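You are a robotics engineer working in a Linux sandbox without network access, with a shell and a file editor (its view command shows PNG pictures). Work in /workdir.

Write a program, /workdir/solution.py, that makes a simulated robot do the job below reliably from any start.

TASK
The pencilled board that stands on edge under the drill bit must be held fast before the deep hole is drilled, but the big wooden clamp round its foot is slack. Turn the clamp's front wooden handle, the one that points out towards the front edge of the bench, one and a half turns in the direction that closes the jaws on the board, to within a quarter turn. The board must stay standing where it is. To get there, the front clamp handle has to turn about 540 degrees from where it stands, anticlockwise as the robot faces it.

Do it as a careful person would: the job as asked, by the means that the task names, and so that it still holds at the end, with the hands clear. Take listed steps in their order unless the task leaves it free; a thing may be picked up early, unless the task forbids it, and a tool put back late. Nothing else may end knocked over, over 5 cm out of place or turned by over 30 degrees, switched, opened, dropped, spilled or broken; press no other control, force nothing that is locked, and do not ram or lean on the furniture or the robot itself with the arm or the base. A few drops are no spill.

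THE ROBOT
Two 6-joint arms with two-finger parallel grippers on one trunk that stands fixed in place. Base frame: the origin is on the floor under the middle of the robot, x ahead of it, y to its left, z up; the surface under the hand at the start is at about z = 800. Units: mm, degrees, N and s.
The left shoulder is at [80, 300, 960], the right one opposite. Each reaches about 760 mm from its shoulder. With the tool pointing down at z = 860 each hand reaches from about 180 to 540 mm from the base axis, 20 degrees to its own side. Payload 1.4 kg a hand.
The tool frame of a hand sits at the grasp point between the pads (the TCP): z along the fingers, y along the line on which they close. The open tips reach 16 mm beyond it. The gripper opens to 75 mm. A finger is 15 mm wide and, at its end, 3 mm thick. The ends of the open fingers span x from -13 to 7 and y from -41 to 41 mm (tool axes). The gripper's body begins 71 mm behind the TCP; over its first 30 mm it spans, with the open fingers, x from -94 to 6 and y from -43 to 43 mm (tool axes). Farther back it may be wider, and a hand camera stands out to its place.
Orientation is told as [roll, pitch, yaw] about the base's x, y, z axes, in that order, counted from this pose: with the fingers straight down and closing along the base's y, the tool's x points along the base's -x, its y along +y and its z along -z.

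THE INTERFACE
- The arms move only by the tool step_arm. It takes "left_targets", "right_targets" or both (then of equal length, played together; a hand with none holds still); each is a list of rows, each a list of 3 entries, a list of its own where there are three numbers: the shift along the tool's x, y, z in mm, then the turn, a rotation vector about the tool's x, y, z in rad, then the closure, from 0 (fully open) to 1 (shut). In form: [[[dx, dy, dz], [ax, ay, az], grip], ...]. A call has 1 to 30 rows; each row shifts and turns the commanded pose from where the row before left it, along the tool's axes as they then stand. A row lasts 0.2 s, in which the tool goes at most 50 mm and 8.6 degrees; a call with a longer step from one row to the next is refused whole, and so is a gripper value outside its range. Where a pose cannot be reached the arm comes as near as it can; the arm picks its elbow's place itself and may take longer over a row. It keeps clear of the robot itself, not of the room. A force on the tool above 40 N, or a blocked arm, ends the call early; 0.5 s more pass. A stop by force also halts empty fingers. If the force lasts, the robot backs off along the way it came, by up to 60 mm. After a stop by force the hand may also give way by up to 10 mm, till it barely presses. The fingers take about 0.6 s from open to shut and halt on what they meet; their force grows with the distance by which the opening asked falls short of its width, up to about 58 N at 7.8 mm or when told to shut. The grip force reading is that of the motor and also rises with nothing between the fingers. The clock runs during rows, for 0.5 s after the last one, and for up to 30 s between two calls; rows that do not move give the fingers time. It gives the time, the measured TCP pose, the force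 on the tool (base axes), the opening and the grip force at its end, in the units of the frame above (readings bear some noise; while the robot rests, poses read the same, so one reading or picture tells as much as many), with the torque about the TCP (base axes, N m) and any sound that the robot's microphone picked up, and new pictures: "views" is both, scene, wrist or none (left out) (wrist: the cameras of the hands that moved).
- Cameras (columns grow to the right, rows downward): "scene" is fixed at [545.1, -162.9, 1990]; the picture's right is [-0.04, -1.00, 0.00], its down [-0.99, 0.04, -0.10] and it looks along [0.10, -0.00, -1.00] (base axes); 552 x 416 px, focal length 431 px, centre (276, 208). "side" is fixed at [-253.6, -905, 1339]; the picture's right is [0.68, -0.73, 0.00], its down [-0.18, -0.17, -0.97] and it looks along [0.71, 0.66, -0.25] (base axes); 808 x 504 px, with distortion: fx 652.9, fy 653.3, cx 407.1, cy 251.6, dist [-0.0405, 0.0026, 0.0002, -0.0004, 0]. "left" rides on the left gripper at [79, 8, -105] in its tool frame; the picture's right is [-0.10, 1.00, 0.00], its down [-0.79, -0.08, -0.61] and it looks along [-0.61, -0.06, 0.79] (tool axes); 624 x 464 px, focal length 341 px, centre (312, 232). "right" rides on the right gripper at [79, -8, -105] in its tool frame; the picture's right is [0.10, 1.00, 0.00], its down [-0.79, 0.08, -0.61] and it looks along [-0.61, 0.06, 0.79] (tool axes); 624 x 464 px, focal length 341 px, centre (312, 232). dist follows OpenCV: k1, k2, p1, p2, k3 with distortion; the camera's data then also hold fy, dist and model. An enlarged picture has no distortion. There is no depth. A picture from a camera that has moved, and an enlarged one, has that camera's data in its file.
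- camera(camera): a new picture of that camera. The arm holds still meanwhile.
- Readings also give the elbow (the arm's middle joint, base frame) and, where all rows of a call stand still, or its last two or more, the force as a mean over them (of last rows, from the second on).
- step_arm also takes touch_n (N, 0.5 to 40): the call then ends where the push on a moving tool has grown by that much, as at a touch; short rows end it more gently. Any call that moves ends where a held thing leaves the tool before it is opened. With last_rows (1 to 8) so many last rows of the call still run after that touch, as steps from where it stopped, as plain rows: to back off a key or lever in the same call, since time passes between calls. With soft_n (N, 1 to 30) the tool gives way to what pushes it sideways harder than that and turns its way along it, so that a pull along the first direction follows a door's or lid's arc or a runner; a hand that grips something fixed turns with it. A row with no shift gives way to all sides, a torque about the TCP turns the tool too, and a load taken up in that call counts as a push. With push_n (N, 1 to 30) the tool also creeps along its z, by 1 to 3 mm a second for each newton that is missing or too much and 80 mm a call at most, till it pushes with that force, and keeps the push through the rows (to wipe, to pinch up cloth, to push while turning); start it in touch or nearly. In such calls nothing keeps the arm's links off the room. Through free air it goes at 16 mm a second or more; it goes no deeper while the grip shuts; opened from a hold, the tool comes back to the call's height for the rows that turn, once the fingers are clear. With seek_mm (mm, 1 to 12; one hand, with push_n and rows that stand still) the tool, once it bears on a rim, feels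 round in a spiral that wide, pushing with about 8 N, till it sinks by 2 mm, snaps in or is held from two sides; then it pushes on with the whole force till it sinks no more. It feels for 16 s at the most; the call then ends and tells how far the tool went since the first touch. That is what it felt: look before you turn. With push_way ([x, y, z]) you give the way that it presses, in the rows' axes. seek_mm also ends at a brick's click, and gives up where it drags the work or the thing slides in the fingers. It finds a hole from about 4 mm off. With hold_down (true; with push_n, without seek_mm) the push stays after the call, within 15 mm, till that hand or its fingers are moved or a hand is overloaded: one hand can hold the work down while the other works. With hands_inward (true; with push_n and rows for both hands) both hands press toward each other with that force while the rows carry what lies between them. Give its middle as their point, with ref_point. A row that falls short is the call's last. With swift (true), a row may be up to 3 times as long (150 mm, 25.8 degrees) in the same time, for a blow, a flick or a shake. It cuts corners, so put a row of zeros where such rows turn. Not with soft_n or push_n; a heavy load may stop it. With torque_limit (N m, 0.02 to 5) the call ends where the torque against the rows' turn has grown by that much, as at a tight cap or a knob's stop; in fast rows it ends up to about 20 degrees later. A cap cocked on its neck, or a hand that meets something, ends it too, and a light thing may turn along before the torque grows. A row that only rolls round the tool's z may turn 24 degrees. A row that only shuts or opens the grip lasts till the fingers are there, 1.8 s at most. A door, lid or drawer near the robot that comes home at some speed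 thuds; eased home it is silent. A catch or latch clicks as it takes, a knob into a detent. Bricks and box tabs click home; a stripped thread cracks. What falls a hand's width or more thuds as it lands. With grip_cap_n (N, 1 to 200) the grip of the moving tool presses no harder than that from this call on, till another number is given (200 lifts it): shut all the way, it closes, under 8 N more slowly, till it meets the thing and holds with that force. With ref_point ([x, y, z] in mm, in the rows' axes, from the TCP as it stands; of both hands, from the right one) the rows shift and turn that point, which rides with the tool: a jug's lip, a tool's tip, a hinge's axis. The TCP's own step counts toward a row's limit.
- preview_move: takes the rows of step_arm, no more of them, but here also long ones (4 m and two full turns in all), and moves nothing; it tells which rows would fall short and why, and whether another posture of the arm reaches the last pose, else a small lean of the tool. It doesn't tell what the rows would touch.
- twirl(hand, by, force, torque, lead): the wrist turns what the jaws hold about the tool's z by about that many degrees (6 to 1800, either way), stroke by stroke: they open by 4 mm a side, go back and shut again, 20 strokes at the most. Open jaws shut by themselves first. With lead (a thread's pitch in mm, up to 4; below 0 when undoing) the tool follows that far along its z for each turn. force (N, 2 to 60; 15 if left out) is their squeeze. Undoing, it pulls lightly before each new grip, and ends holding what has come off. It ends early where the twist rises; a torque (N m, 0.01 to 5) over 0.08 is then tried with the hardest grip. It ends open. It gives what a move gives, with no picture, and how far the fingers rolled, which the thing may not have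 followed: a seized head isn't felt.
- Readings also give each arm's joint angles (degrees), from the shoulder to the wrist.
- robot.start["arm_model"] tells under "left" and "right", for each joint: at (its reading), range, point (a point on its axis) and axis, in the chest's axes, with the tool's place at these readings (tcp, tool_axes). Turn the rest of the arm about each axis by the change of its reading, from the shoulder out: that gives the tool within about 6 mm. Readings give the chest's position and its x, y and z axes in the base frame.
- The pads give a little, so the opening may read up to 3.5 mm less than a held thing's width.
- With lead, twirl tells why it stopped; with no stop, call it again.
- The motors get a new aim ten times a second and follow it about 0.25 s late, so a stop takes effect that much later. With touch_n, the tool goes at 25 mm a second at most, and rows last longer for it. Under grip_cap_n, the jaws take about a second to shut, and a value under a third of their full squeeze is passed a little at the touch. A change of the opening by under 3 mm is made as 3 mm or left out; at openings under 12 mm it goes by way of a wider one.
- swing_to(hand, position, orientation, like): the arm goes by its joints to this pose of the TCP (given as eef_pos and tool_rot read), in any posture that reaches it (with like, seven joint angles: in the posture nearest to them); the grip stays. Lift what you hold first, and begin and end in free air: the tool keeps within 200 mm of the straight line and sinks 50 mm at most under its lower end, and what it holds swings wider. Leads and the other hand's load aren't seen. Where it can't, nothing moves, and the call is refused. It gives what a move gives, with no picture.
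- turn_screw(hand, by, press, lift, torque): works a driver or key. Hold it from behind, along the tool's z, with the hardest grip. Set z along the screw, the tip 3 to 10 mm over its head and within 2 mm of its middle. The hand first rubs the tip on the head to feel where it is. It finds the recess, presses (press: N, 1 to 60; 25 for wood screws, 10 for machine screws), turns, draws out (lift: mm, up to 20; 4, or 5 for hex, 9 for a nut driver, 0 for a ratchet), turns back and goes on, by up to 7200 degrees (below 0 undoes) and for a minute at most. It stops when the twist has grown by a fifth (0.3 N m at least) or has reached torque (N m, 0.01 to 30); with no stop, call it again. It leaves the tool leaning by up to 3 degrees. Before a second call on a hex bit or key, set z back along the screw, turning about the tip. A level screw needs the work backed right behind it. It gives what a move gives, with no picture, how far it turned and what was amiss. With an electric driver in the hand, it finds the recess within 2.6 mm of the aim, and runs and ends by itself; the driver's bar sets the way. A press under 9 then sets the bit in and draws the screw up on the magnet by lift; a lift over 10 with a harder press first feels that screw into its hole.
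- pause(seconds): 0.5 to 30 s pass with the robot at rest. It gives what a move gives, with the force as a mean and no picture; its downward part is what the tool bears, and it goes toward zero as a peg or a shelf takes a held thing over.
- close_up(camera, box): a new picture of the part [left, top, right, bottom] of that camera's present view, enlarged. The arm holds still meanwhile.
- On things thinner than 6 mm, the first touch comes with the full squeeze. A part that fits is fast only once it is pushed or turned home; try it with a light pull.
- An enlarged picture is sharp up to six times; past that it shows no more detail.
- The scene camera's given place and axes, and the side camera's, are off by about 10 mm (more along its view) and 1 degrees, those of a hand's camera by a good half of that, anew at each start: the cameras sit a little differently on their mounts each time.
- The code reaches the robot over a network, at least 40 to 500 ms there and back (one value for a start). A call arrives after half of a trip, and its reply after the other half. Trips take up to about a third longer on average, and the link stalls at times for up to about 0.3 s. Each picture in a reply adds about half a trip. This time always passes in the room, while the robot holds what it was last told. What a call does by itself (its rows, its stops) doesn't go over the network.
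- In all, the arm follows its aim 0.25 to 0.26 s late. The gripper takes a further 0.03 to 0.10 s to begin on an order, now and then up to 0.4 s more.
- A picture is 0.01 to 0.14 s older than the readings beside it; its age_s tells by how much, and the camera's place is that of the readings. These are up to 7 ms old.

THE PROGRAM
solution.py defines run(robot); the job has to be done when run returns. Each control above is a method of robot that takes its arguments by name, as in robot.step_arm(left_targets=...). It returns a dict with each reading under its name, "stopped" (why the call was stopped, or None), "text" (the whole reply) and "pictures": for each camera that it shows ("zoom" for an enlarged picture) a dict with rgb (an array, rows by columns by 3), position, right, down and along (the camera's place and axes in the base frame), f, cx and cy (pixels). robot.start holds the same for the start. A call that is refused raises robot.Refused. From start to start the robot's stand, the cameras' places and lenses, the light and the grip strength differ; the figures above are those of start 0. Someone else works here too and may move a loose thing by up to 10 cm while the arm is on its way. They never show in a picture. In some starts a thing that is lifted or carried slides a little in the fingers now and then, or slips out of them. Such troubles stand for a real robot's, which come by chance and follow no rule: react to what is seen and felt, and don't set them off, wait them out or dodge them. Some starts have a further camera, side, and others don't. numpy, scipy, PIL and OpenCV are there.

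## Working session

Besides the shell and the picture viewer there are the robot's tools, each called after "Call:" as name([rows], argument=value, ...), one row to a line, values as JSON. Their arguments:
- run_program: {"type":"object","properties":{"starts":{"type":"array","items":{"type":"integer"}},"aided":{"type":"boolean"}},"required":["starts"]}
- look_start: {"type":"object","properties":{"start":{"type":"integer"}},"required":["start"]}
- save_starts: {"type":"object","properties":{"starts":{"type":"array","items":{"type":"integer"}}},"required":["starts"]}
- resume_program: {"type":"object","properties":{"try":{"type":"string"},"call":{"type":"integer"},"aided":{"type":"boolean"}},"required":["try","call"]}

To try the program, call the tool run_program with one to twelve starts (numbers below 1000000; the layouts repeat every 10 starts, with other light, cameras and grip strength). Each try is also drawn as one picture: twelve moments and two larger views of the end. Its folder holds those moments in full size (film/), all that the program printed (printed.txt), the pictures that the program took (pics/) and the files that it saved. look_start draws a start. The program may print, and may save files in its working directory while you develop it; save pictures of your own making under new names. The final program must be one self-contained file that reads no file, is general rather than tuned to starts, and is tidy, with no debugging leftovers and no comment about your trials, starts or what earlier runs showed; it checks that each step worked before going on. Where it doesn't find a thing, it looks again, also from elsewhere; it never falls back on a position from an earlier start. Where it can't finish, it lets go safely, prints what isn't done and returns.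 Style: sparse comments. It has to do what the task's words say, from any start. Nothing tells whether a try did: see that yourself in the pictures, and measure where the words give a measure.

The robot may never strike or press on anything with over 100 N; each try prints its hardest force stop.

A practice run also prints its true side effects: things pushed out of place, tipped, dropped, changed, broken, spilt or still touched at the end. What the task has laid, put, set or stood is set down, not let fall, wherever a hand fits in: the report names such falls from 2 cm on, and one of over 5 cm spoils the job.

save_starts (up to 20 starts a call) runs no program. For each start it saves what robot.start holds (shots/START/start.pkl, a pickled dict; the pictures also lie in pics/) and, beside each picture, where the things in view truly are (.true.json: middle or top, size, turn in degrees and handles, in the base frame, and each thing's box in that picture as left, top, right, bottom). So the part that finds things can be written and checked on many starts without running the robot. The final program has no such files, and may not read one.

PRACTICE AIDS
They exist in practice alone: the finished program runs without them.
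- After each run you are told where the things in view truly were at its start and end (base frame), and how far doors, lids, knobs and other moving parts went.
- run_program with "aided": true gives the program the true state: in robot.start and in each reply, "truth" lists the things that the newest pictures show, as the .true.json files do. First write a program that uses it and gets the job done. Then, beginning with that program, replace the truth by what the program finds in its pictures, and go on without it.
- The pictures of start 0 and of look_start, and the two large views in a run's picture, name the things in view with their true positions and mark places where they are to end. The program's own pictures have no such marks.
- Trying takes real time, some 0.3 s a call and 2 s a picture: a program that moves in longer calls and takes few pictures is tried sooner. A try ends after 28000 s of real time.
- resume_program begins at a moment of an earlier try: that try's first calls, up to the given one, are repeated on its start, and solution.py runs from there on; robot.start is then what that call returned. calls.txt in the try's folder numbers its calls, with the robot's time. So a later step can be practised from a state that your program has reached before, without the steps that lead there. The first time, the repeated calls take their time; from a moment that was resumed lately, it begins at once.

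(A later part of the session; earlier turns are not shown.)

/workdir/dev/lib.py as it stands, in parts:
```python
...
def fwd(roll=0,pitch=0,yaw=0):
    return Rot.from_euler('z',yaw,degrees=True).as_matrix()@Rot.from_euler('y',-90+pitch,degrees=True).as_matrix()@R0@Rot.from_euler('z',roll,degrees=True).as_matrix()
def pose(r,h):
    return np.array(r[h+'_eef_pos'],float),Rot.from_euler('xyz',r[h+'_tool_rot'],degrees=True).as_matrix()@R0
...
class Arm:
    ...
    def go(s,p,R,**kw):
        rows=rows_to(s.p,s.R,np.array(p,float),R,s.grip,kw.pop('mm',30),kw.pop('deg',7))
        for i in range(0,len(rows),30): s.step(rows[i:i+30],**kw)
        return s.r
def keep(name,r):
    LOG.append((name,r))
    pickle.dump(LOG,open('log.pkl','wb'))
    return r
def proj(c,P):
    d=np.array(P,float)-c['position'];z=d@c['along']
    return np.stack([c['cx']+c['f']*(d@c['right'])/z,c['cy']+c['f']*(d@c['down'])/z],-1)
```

View /workdir/runs/003_start0/film.png

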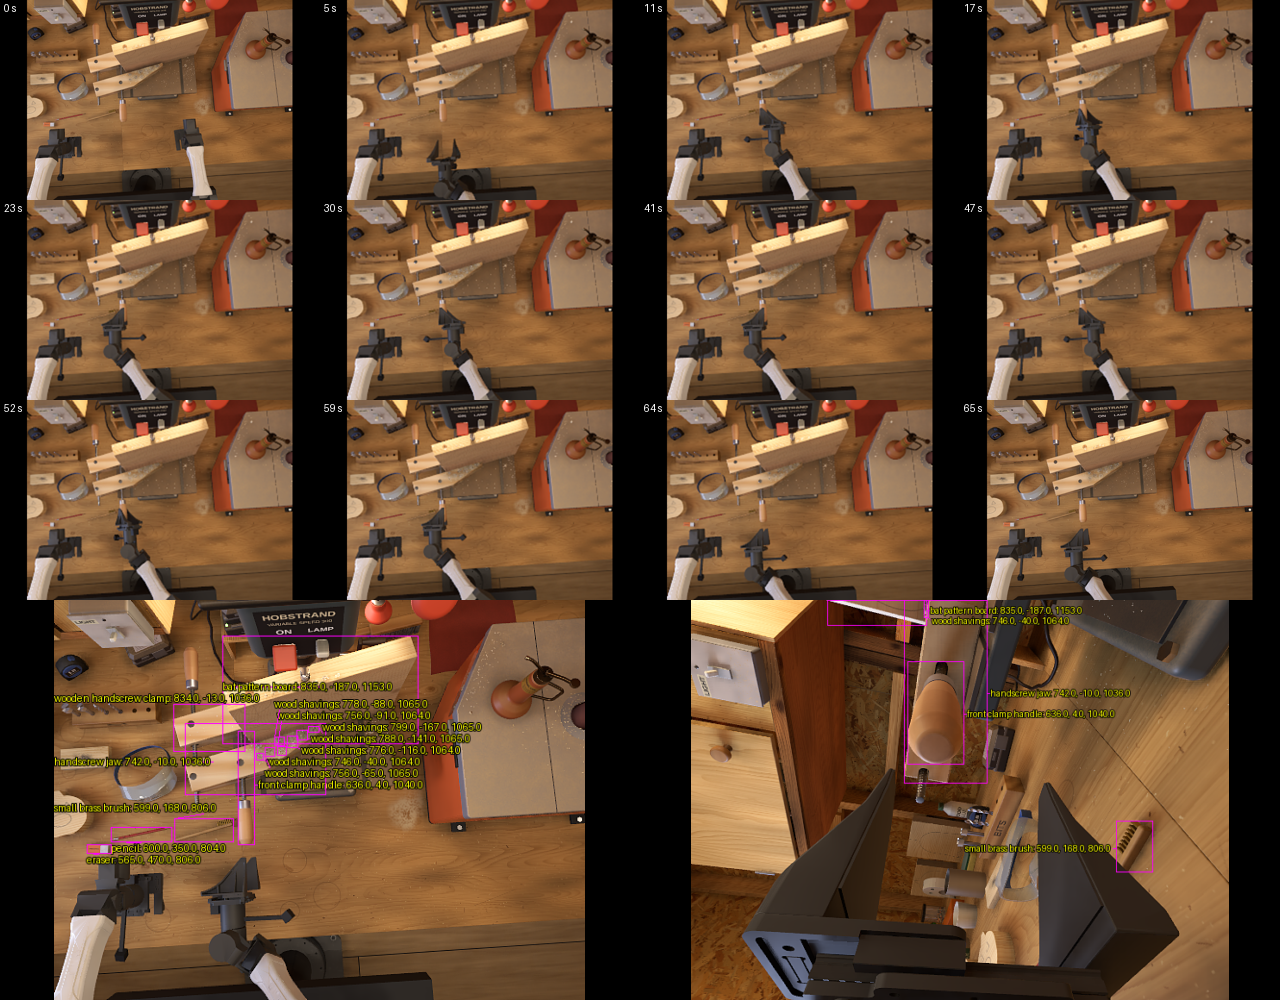

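```bash
cd /workdir; cat > dev/mos.py <<'E'
import sys,cv2,numpy as np
def mosaic(ims,cols,out,size=None):
    size=size or ims[0].shape[1::-1]
    ims=[cv2.resize(i,size,interpolation=cv2.INTER_AREA) for i in ims]
    while len(ims)%cols: ims.append(np.zeros_like(ims[0]))
    cv2.imwrite(out,np.vstack([np.hstack(ims[i:i+cols]) for i in range(0,len(ims),cols)]))
if __name__=='__main__':
    mosaic([cv2.imread(f) for f in sys.argv[3:]],int(sys.argv[2]),sys.argv[1])
E
P=runs/003_start0/pics; python3 dev/mos.py pics/a.png 3 $P/005_right.png $P/008_right.png $P/020_right.png $P/009_zoom.png $P/023_zoom.png $P/049_zoom.png;  python3 dev/mos.py pics/b.png 3 $P/011_zoom.png $P/025_zoom.png $P/039_zoom.png $P/018_zoom.png $P/032_zoom.png $P/046_zoom.png; cat $P/011_zoom.json
```

```text
{"position": [481.0, 82.8, 1047.4], "right": [-0.0498, 0.0591, 0.997], "down": [-0.6103, -0.792, 0.0165], "along": [0.7907, -0.6076, 0.0756], "f": 790.5, "cx": 293.4, "cy": 236.6, "age_s": 0.046}
```

View /workdir/pics/a.png

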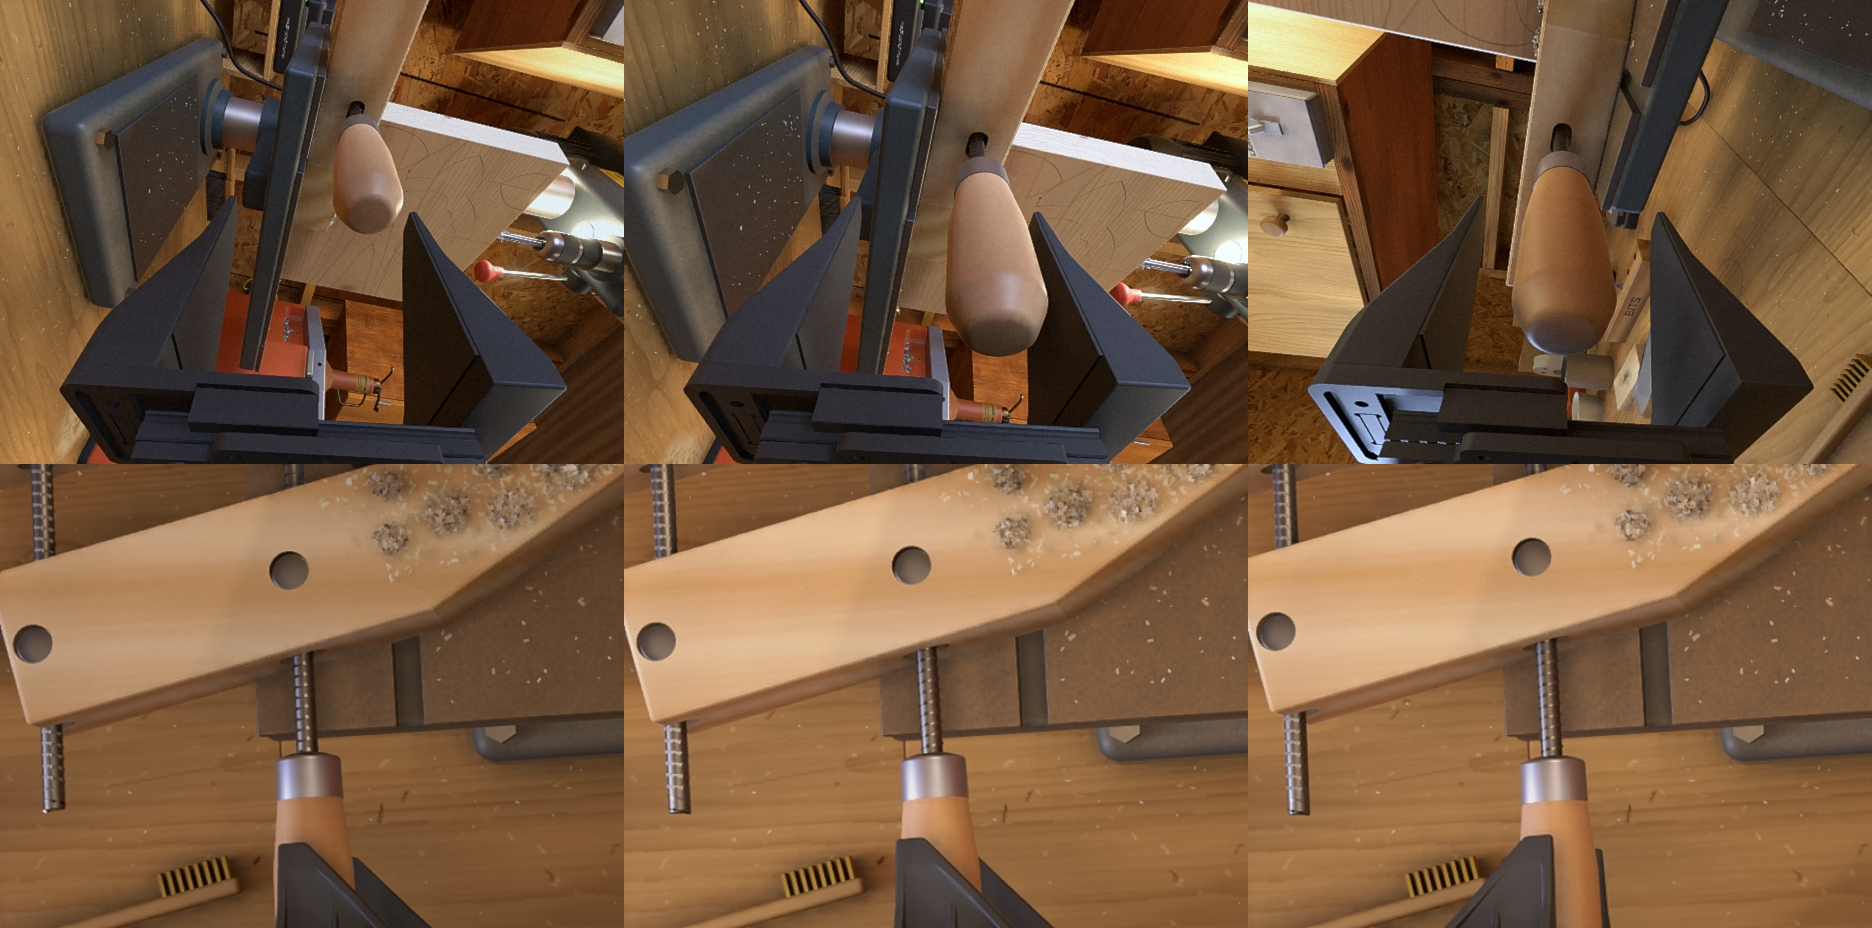

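View /workdir/pics/b.png

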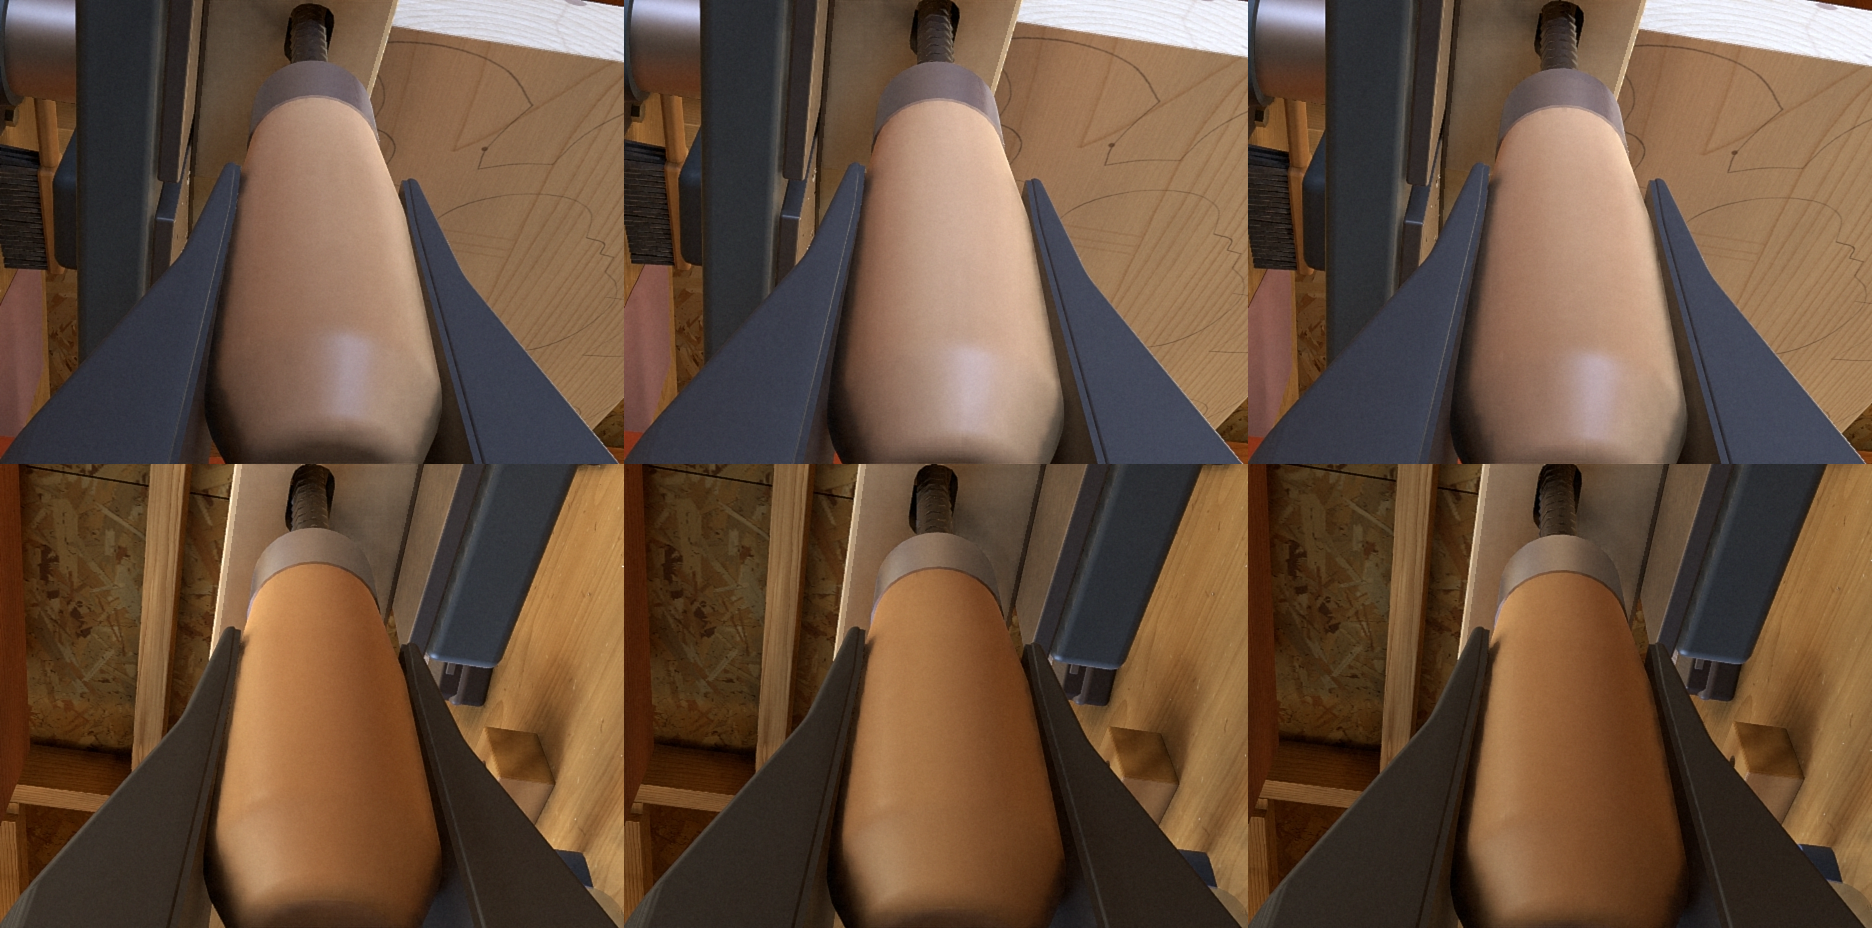

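```bash
cd /workdir; cat > dev/t1.py <<'E'
import sys;sys.path.insert(0,'dev')
from lib import *
from mos import mosaic
for h in ('right','left'):
  ims=[]
  for i in range(12):
    s=pickle.load(open(f'shots/{i}/start.pkl','rb'))
    c=s['pictures'][h];p,R=pose(s,h)
    print(h,i,R.T@(c['position']-p),R.T@c['right'],R.T@c['along'],s[h+'_gripper_width'],c['f'])
    im=c['rgb'][...,::-1].copy()
    for x in(-13,7):
      for y in(-37.5,37.5):
        u=proj(c,p+R@[x,y,16]);cv2.circle(im,tuple(np.round(u).astype(int)),2,(0,255,0),-1)
    ims.append(im[150:,20:604])
  mosaic(ims,3,f'pics/f_{h}.png')
E
python3 dev/t1.py
```

```text
right 0 [  79.05   -7.41 -104.75] [ 0.1  1.  -0. ] [-0.61  0.06  0.79] 74.9 340.7
right 1 [  78.8    -7.24 -104.86] [ 0.1  1.  -0. ] [-0.61  0.06  0.79] 74.9 340.7
right 2 [  80.07   -8.09 -104.64] [0.1 1.  0. ] [-0.61  0.06  0.79] 75.0 340.7
right 3 [  79.31   -8.38 -104.83] [ 0.1  1.  -0. ] [-0.61  0.06  0.79] 75.0 340.7
right 4 [  78.92   -8.13 -104.99] [0.1 1.  0. ] [-0.61  0.06  0.79] 75.1 340.7
right 5 [  79.01   -6.76 -104.88] [0.1 1.  0. ] [-0.61  0.06  0.79] 74.9 340.7
right 6 [  79.09   -7.24 -104.55] [0.1 1.  0. ] [-0.61  0.06  0.79] 74.9 340.7
right 7 [  79.02   -8.4  -104.7 ] [ 0.1  1.  -0. ] [-0.61  0.06  0.79] 74.9 340.7
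right 8 [  79.83   -8.01 -104.88] [ 0.1  1.  -0. ] [-0.61  0.06  0.79] 75.0 340.7
right 9 [  79.32   -7.39 -104.99] [ 0.1  1.  -0. ] [-0.61  0.06  0.79] 74.9 340.7
right 10 [  79.03   -7.75 -104.85] [0.1 1.  0. ] [-0.61  0.06  0.79] 75.1 340.7
right 11 [  79.57   -7.92 -104.64] [ 0.1  1.  -0. ] [-0.61  0.06  0.79] 75.0 340.7
left 0 [  79.42    7.19 -104.72] [-0.1  1.  -0. ] [-0.61 -0.06  0.79] 74.9 340.7
left 1 [  79.93    7.57 -105.14] [-0.1  1.  -0. ] [-0.61 -0.06  0.79] 74.9 340.7
left 2 [  78.38    7.47 -105.2 ] [-0.1  1.   0. ] [-0.61 -0.06  0.79] 75.0 340.7
left 3 [  78.8     8.43 -104.85] [-0.1  1.  -0. ] [-0.61 -0.06  0.79] 75.0 340.7
left 4 [  79.27    8.26 -104.97] [-0.1  1.   0. ] [-0.61 -0.06  0.79] 75.1 340.7
left 5 [  79.61    7.47 -104.93] [-0.1  1.   0. ] [-0.61 -0.06  0.79] 74.9 340.7
left 6 [  79.83    7.31 -105.1 ] [-0.1  1.  -0. ] [-0.61 -0.06  0.79] 74.9 340.7
left 7 [  78.96    8.12 -104.98] [-0.1  1.  -0. ] [-0.61 -0.06  0.79] 74.9 340.7
left 8 [  78.45    7.05 -105.05] [-0.1  1.  -0. ] [-0.61 -0.06  0.79] 75.0 340.7
left 9 [  79.37    7.18 -105.25] [-0.1  1.  -0. ] [-0.61 -0.06  0.79] 74.9 340.7
left 10 [  79.42    8.34 -104.96] [-0.1  1.   0. ] [-0.61 -0.06  0.79] 75.1 340.7
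left 11 [  78.63    7.56 -104.81] [-0.1  1.  -0. ] [-0.61 -0.06  0.79] 75.0 340.7
```

View /workdir/pics/f_right.png

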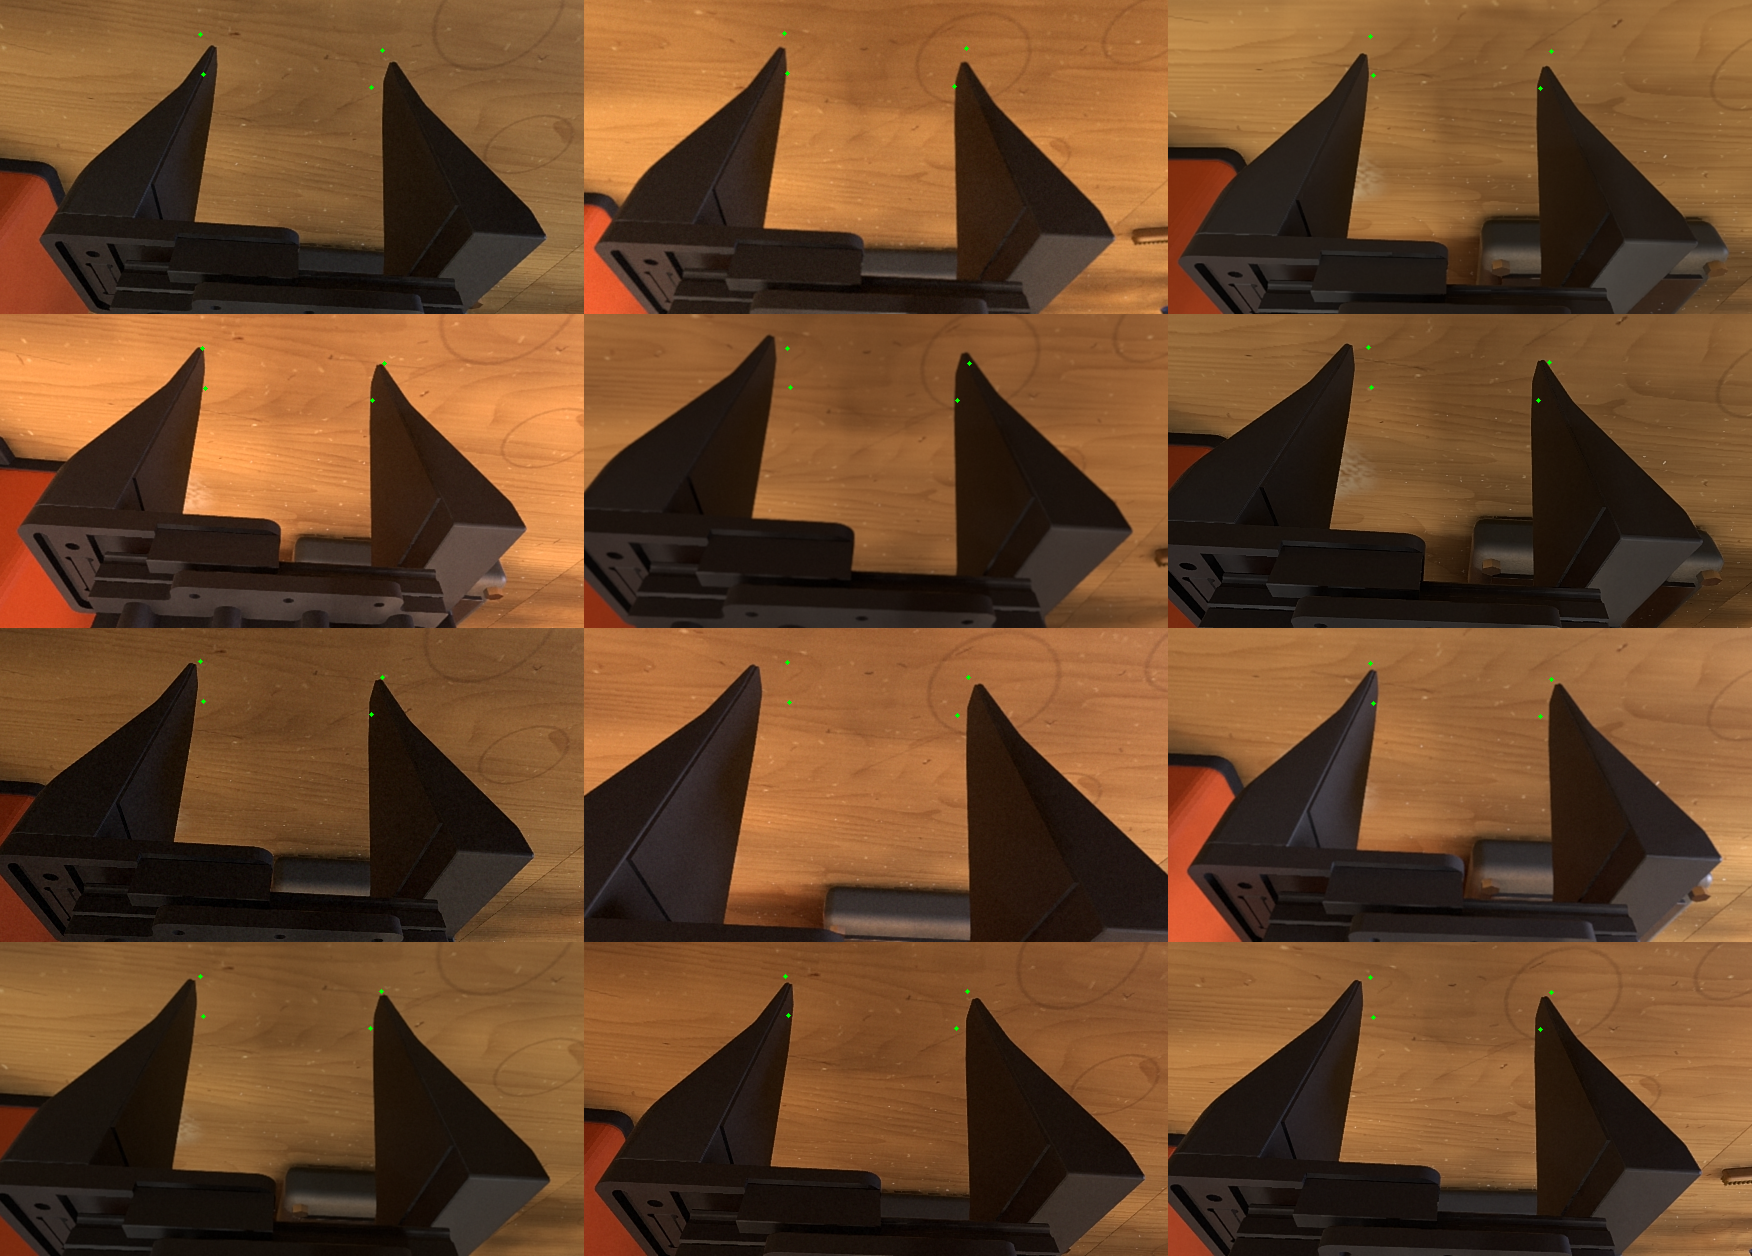

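```bash
cd /workdir; cat > dev/e3.py <<'E'
def run(robot):
    T=[t for t in robot.start['truth'] if t['name']=='front clamp handle'][0]
    H=np.array(T['handles'][0])
    keep('start',robot.start)
    c=robot.start['pictures']['scene'];u=proj(c,H+[60,0,0])
    box=[u[0]-69,u[1]-52,u[0]+69,u[1]+52]
    keep('zoom',robot.close_up(camera='scene',box=box))
    h='left' if int(abs(c['position'][0])*10)%2 else 'right'
    R=Arm(robot,h)
    R.go(R.p+[0,0,80],R.R)
    for name,d,roll in (('far',-160,0),('far',-160,-90),('near',-80,-90),('near',-80,0),('near',-80,90),('far',-160,90)):
        R.go(H+[d,0,5],fwd(roll))
        r=robot.camera(camera=h)
        keep(name,dict(R.r,pictures=r['pictures'],truth=r['truth'],hand=h,cmd=(R.p,R.R),roll=roll))
E
cat dev/lib.py dev/e3.py > solution.py
```

```text
(no output)
```

Call:
run_program(starts=[0,1,2,3,4,5,6,7,8,9,10,11], aided=true)

```text
start 0: the program ran to its end; ended at 23 s after 14 calls; force stops 0; side effects: none; picture: runs/004_start0/film.png
truly, at the start (base frame, mm): front clamp handle middle [637.0, 2.0, 1040.0], turned to 540.0 degrees (shut -288.0, open 3600.0); bat pattern board middle [835.0, -187.0, 1153.0], turned -77.0 degrees; pencil middle [600.0, 350.0, 804.0], turned -82.0 degrees; clamp drawer middle [498.0, -266.0, 658.0], slid to 0.0 (shut 0.0, open 360.0); eraser middle [565.0, 470.0, 806.0], turned -95.0 degrees; small brass brush middle [599.0, 168.0, 806.0], turned -78.0 degrees; sanding drawer middle [498.0, 387.0, 658.0], slid to 0.0 (shut 0.0, open 360.0); safety goggles middle [770.0, 320.0, 837.0], turned -70.0 degrees; wooden pumpkin middle [672.0, 560.0, 819.0], turned -80.0 degrees; wood shavings middle [749.0, -93.0, 1064.0], turned -86.0 degrees; wood shavings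 middle [769.0, -119.0, 1064.0], turned -72.0 degrees
truly, at the end (base frame, mm): front clamp handle middle [637.0, 2.0, 1040.0], turned to 540.0 degrees (shut -288.0, open 3600.0); bat pattern board middle [835.0, -187.0, 1153.0], turned -77.0 degrees; clamp drawer middle [498.0, -266.0, 658.0], slid to 0.0 (shut 0.0, open 360.0); handscrew jaw middle [737.0, -12.0, 1036.0], slid to 7.5 (shut -4.0, open 50.0); wood shavings middle [740.0, -42.0, 1064.0], turned -86.0 degrees; small brass brush middle [599.0, 168.0, 806.0], turned -78.0 degrees; wood shavings middle [749.0, -67.0, 1065.0], turned -71.0 degrees; wood shavings middle [749.0, -93.0, 1064.0], turned -86.0 degrees; wood shavings middle [762.0, -41.0, 1065.0], turned -84.0 degrees; wood shavings middle [772.0, -90.0, 1065.0], turned -69.0 degrees; wood shavings middle [769.0, -119.0, 1064.0], turned -72.0 degrees; wood shavings middle [782.0, -143.0, 1065.0], turned -72.0 degrees; wood shavings middle [793.0, -170.0, 1065.0], turned -86.0 degrees; wooden handscrew clamp middle [836.0, -16.0, 1036.0], turned -90.0 degrees; drill table top [800.0, -161.0, 1010.0], turned -90.0 degrees
truly, parts that move: front clamp handle turns from -288 (shut) to 3600 (open) degrees: 540 at the start, 540 to 540 on the way, 540 at the end; clamp drawer slides from 0 (shut) to 360 (open) mm: 0 at the start, 0 to 0 on the way, 0 at the end; sanding drawer slides from 0 (shut) to 360 (open) mm: 0 at the start, 0 to 0 on the way, 0 at the end; handscrew jaw slides from -4 (shut) to 50 (open) mm: 7.5 at the start, 7.5 to 7.5 on the way, 7.5 at the end
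 left t 1.9 pos [396.6 301.7 958.9] err [-0.9  0.9 -6.7] rerr [-0.   1.   0.1] F [3.7, 0.6, -0.8] T [0.03, -0.04, 0.03] w 74.9 ff 0.1 q [-0.4, 25.0, 0.0, 78.9, 76.9, 89.7, -0.2] None
 left t 5.4 pos [ 433.     3.6 1050.6] err [1.  1.6 5.6] rerr [-0.95 -0.31 -0.3 ] F [0.4, 1.0, 2.8] T [0.05, 0.07, -0.06] w 74.9 ff 0.1 q [55.0, 10.4, 0.0, 123.5, -44.4, 144.7, 0.5] None
 left t 9.5 pos [ 430.9    1.2 1050.7] err [-1.1 -0.8  5.7] rerr [-0.2 -0.2  0.2] F [-0.3, -0.1, 2.4] T [0.13, 0.06, 0.0] w 74.9 ff 0.0 q [51.3, 10.2, 0.0, 136.0, -56.5, 141.6, 90.0] None
 left t 11.6 pos [ 509.7    3.  1048.5] err [-2.3  1.   3.5] rerr [ 0.  -0.3  0.3] F [-6.1, 4.9, 0.0] T [-0.06, -0.09, 0.05] w 74.9 ff 0.0 q [41.9, 20.3, 0.0, 122.9, -53.7, 132.1, 89.7] None
 left t 15.6 pos [ 511.8    5.1 1047.6] err [-0.2  3.1  2.6] rerr [-0.77 -0.47 -0.3 ] F [-3.1, 4.0, 0.0] T [-0.06, -0.03, -0.04] w 74.9 ff 0.1 q [45.8, 20.5, 0.0, 111.2, -42.3, 135.6, 0.3] None
 left t 19.7 pos [ 512.5    4.4 1050.2] err [0.5 2.4 5.2] rerr [-0.7 -0.4 -0.1] F [-1.1, 2.6, 2.4] T [0.02, 0.06, -0.03] w 74.9 ff 0.0 q [49.9, 31.5, 0.0, 105.0, -47.1, 139.8, -89.8] None
 left t 21.8 pos [ 435.5    0.1 1040.5] err [ 3.5 -1.9 -4.5] rerr [ 0.   0.2 -0.1] F [3.4, -4.0, -1.8] T [0.0, 0.09, -0.08] w 74.9 ff 0.1 q [58.7, 24.9, 0.0, 117.5, -52.0, 148.5, -89.6] None

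start 1: the program ran to its end; ended at 22 s after 14 calls; force stops 0; side effects: none; picture: runs/004_start1/film.png
truly, at the start (base frame, mm): front clamp handle middle [687.0, -48.0, 1040.0], turned to 540.0 degrees (shut -288.0, open 3600.0); bat pattern board middle [885.0, -237.0, 1153.0], turned -77.0 degrees; eraser middle [615.0, 420.0, 806.0], turned -95.0 degrees; pencil middle [650.0, 300.0, 804.0], turned -82.0 degrees; clamp drawer middle [548.0, -316.0, 658.0], slid to 0.0 (shut 0.0, open 360.0); sanding drawer middle [548.0, 337.0, 658.0], slid to 0.0 (shut 0.0, open 360.0); small brass brush middle [649.0, 118.0, 806.0], turned -78.0 degrees; wooden pumpkin middle [722.0, 510.0, 819.0], turned -80.0 degrees; safety goggles middle [820.0, 270.0, 837.0], turned -70.0 degrees
truly, at the end (base frame, mm): front clamp handle middle [687.0, -48.0, 1040.0], turned to 540.0 degrees (shut -288.0, open 3600.0); bat pattern board middle [885.0, -237.0, 1153.0], turned -77.0 degrees; clamp drawer middle [548.0, -316.0, 658.0], slid to 0.0 (shut 0.0, open 360.0); handscrew jaw middle [787.0, -62.0, 1036.0], slid to 7.5 (shut -4.0, open 50.0); wood shavings middle [790.0, -92.0, 1064.0], turned -86.0 degrees; small brass brush middle [649.0, 118.0, 806.0], turned -78.0 degrees; wood shavings middle [799.0, -117.0, 1065.0], turned -71.0 degrees; wood shavings middle [799.0, -143.0, 1064.0], turned -86.0 degrees; wood shavings middle [812.0, -91.0, 1065.0], turned -84.0 degrees; wood shavings middle [822.0, -140.0, 1065.0], turned -69.0 degrees; wood shavings middle [819.0, -169.0, 1064.0], turned -72.0 degrees; wood shavings middle [832.0, -193.0, 1065.0], turned -72.0 degrees; wood shavings middle [843.0, -220.0, 1065.0], turned -86.0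 degrees; wooden handscrew clamp middle [886.0, -66.0, 1036.0], turned -90.0 degrees; drill table top [850.0, -211.0, 1010.0], turned -90.0 degrees
truly, parts that move: front clamp handle turns from -288 (shut) to 3600 (open) degrees: 540 at the start, 540 to 540 on the way, 540 at the end; clamp drawer slides from 0 (shut) to 360 (open) mm: 0 at the start, 0 to 0 on the way, 0 at the end; sanding drawer slides from 0 (shut) to 360 (open) mm: 0 at the start, 0 to 0 on the way, 0 at the end; handscrew jaw slides from -4 (shut) to 50 (open) mm: 7.5 at the start, 7.5 to 7.5 on the way, 7.5 at the end
 left t 1.8 pos [397.2 300.2 959.2] err [-0.7 -0.1 -5.8] rerr [ 0.   1.  -0.1] F [-2.2, 1.0, -4.0] T [0.04, -0.03, -0.02] w 74.9 ff 0.2 q [-0.2, 25.1, 0.0, 78.7, 76.9, 89.6, -0.3] None
 left t 5.2 pos [ 481.1  -45.8 1045.8] err [-0.9  2.2  0.8] rerr [ 0.05  0.3  -0.4 ] F [-3.6, 5.4, 0.0] T [0.04, 0.11, -0.1] w 74.9 ff 0.0 q [53.5, 24.1, 0.0, 105.5, -39.1, 143.1, 0.4] None
 left t 9.2 pos [ 481.6  -48.3 1052.2] err [-0.4 -0.3  7.2] rerr [-0.2 -0.4  0. ] F [1.5, -3.9, 0.5] T [-0.01, -0.02, 0.03] w 74.9 ff 0.0 q [50.0, 22.9, 0.0, 118.3, -51.8, 140.0, 89.7] None
 left t 11.2 pos [ 560.3  -47.2 1049.6] err [-1.7  0.8  4.6] rerr [ 0.1 -0.4  0.1] F [-5.4, 3.8, -0.2] T [0.01, -0.05, 0.11] w 74.9 ff 0.1 q [42.3, 32.9, 0.0, 102.9, -46.4, 132.4, 89.5] None
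 left t 15.1 pos [ 561.6  -46.2 1048.9] err [-0.4  1.8  3.9] rerr [-0.62 -0.32 -0.2 ] F [-5.8, 6.9, -1.0] T [-0.16, -0.05, 0.0] w 74.9 ff 0.1 q [45.8, 34.6, 0.0, 89.1, -34.1, 135.6, 0.3] None
 left t 19.0 pos [ 562.7  -46.4 1052.7] err [0.7 1.6 7.7] rerr [-1.  -0.4 -0.3] F [0.0, 0.4, 2.3] T [0.0, 0.07, 0.0] w 74.9 ff 0.1 q [49.2, 45.1, 0.0, 80.8, -36.5, 139.0, -89.5] None
 left t 20.9 pos [ 485.1  -50.3 1042. ] err [ 3.1 -2.3 -3. ] rerr [ 0.   0.2 -0.2] F [4.0, -5.9, -0.9] T [-0.03, 0.05, -0.05] w 74.9 ff 0.0 q [56.7, 37.1, 0.0, 97.0, -43.8, 146.4, -89.8] None

start 2: the program ran to its end; ended at 21 s after 14 calls; force stops 0; side effects: none; picture: runs/004_start2/film.png
truly, at the start (base frame, mm): front clamp handle middle [587.0, 2.0, 1040.0], turned to 540.0 degrees (shut -288.0, open 3600.0); bat pattern board middle [785.0, -187.0, 1153.0], turned -77.0 degrees; pencil middle [550.0, 350.0, 804.0], turned -82.0 degrees; eraser middle [515.0, 470.0, 806.0], turned -95.0 degrees; small brass brush middle [549.0, 168.0, 806.0], turned -78.0 degrees; safety goggles middle [720.0, 320.0, 837.0], turned -70.0 degrees; wooden pumpkin middle [622.0, 560.0, 819.0], turned -80.0 degrees; wood shavings middle [767.0, -280.0, 1011.0], turned -77.0 degrees; wood shavings middle [699.0, -93.0, 1064.0], turned -86.0 degrees; wood shavings middle [719.0, -119.0, 1064.0], turned -72.0 degrees; wood shavings middle [743.0, -170.0, 1065.0], turned -86.0 degrees; wood shavings middle [732.0, -143.0, 1065.0], turned -72.0 degrees; wood shavings middle [699.0, -67.0, 1065.0], turned -71.0 degrees; drill table top [750.0, -161.0, 1010.0], turned -90.0 degrees; wood shavings middle [722.0, -90.0, 1065.0], turned -69.0 degrees; wood shavings middle [690.0,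 -42.0, 1064.0], turned -86.0 degrees
truly, at the end (base frame, mm): front clamp handle middle [587.0, 2.0, 1040.0], turned to 540.0 degrees (shut -288.0, open 3600.0); bat pattern board middle [785.0, -187.0, 1153.0], turned -77.0 degrees; handscrew jaw middle [687.0, -12.0, 1036.0], slid to 7.5 (shut -4.0, open 50.0); wood shavings middle [690.0, -42.0, 1064.0], turned -86.0 degrees; wood shavings middle [699.0, -67.0, 1065.0], turned -71.0 degrees; wood shavings middle [699.0, -93.0, 1064.0], turned -86.0 degrees; small brass brush middle [549.0, 168.0, 806.0], turned -78.0 degrees; wood shavings middle [712.0, -41.0, 1065.0], turned -84.0 degrees; wood shavings middle [722.0, -90.0, 1065.0], turned -69.0 degrees; wood shavings middle [719.0, -119.0, 1064.0], turned -72.0 degrees; wood shavings middle [732.0, -143.0, 1065.0], turned -72.0 degrees; wood shavings middle [767.0, -280.0, 1011.0], turned -77.0 degrees; wood shavings middle [743.0, -170.0, 1065.0], turned -86.0 degrees; wooden handscrew clamp middle [786.0, -16.0, 1036.0], turned -90.0 degrees; drill table top [750.0, -161.0, 1010.0], turned -90.0 degrees
truly, parts that move: front clamp handle turns from -288 (shut) to 3600 (open) degrees: 540 at the start, 540 to 540 on the way, 540 at the end; handscrew jaw slides from -4 (shut) to 50 (open) mm: 7.5 at the start, 7.5 to 7.5 on the way, 7.5 at the end; rear clamp handle turns from -288 (shut) to 3600 (open) degrees: 540 at the start, 540 to 540 on the way, 540 at the end
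 left t 1.8 pos [399.1 299.7 960.3] err [ 2.  -0.3 -4.8] rerr [0.01 0.9  0.  ] F [-2.8, -1.1, -1.8] T [-0.04, -0.04, 0.02] w 75.0 ff 0.0 q [0.2, 25.6, 0.0, 77.7, 77.4, 90.3, -0.3] None
 left t 5.4 pos [ 382.9    2.  1049.3] err [ 0.9 -0.   4.3] rerr [-0.56 -0.22  0.1 ] F [0.4, -0.1, 2.6] T [0.05, 0.02, 0.03] w 75.0 ff 0.1 q [62.3, 5.8, 0.0, 129.2, -45.4, 152.3, 0.2] None
 left t 9.2 pos [ 382.2    1.4 1048. ] err [ 0.2 -0.6  3. ] rerr [ 0.3 -0.2 -0. ] F [-0.4, 0.0, 1.0] T [0.09, 0.06, 0.06] w 75.0 ff 0.1 q [58.5, 5.1, 0.0, 142.8, -58.2, 148.5, 89.4] None
 left t 11.2 pos [ 459.     3.5 1047.7] err [-3.   1.5  2.7] rerr [-0.1 -0.5  0.2] F [-4.0, 3.6, -0.5] T [-0.02, -0.06, 0.04] w 75.0 ff 0.1 q [47.4, 14.0, 0.0, 132.4, -57.1, 137.6, 89.6] None
 left t 15.0 pos [ 461.7    4.  1047.2] err [-0.3  2.   2.2] rerr [-0.37 -0.15 -0.3 ] F [-1.7, 2.8, -1.6] T [-0.11, -0.03, 0.0] w 75.0 ff 0.0 q [51.4, 14.1, 0.0, 119.5, -43.9, 141.0, 0.2] None
 left t 18.9 pos [ 463.3    3.7 1048.3] err [1.3 1.7 3.3] rerr [-0.4 -0.   0.1] F [-1.7, 3.7, 1.9] T [0.06, 0.1, -0.05] w 75.0 ff 0.0 q [55.1, 26.3, 0.0, 113.5, -49.8, 145.2, -89.6] None
 left t 20.8 pos [ 383.    -3.1 1041. ] err [ 1.  -5.1 -4. ] rerr [ 0.1  0.4 -0.1] F [2.2, -4.0, -0.8] T [0.0, 0.01, -0.07] w 75.0 ff 0.1 q [65.7, 20.9, 0.0, 123.3, -53.3, 155.6, -89.3] None

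start 3: the program ran to its end; ended at 18 s after 14 calls; force stops 0; side effects: none; picture: runs/004_start3/film.png
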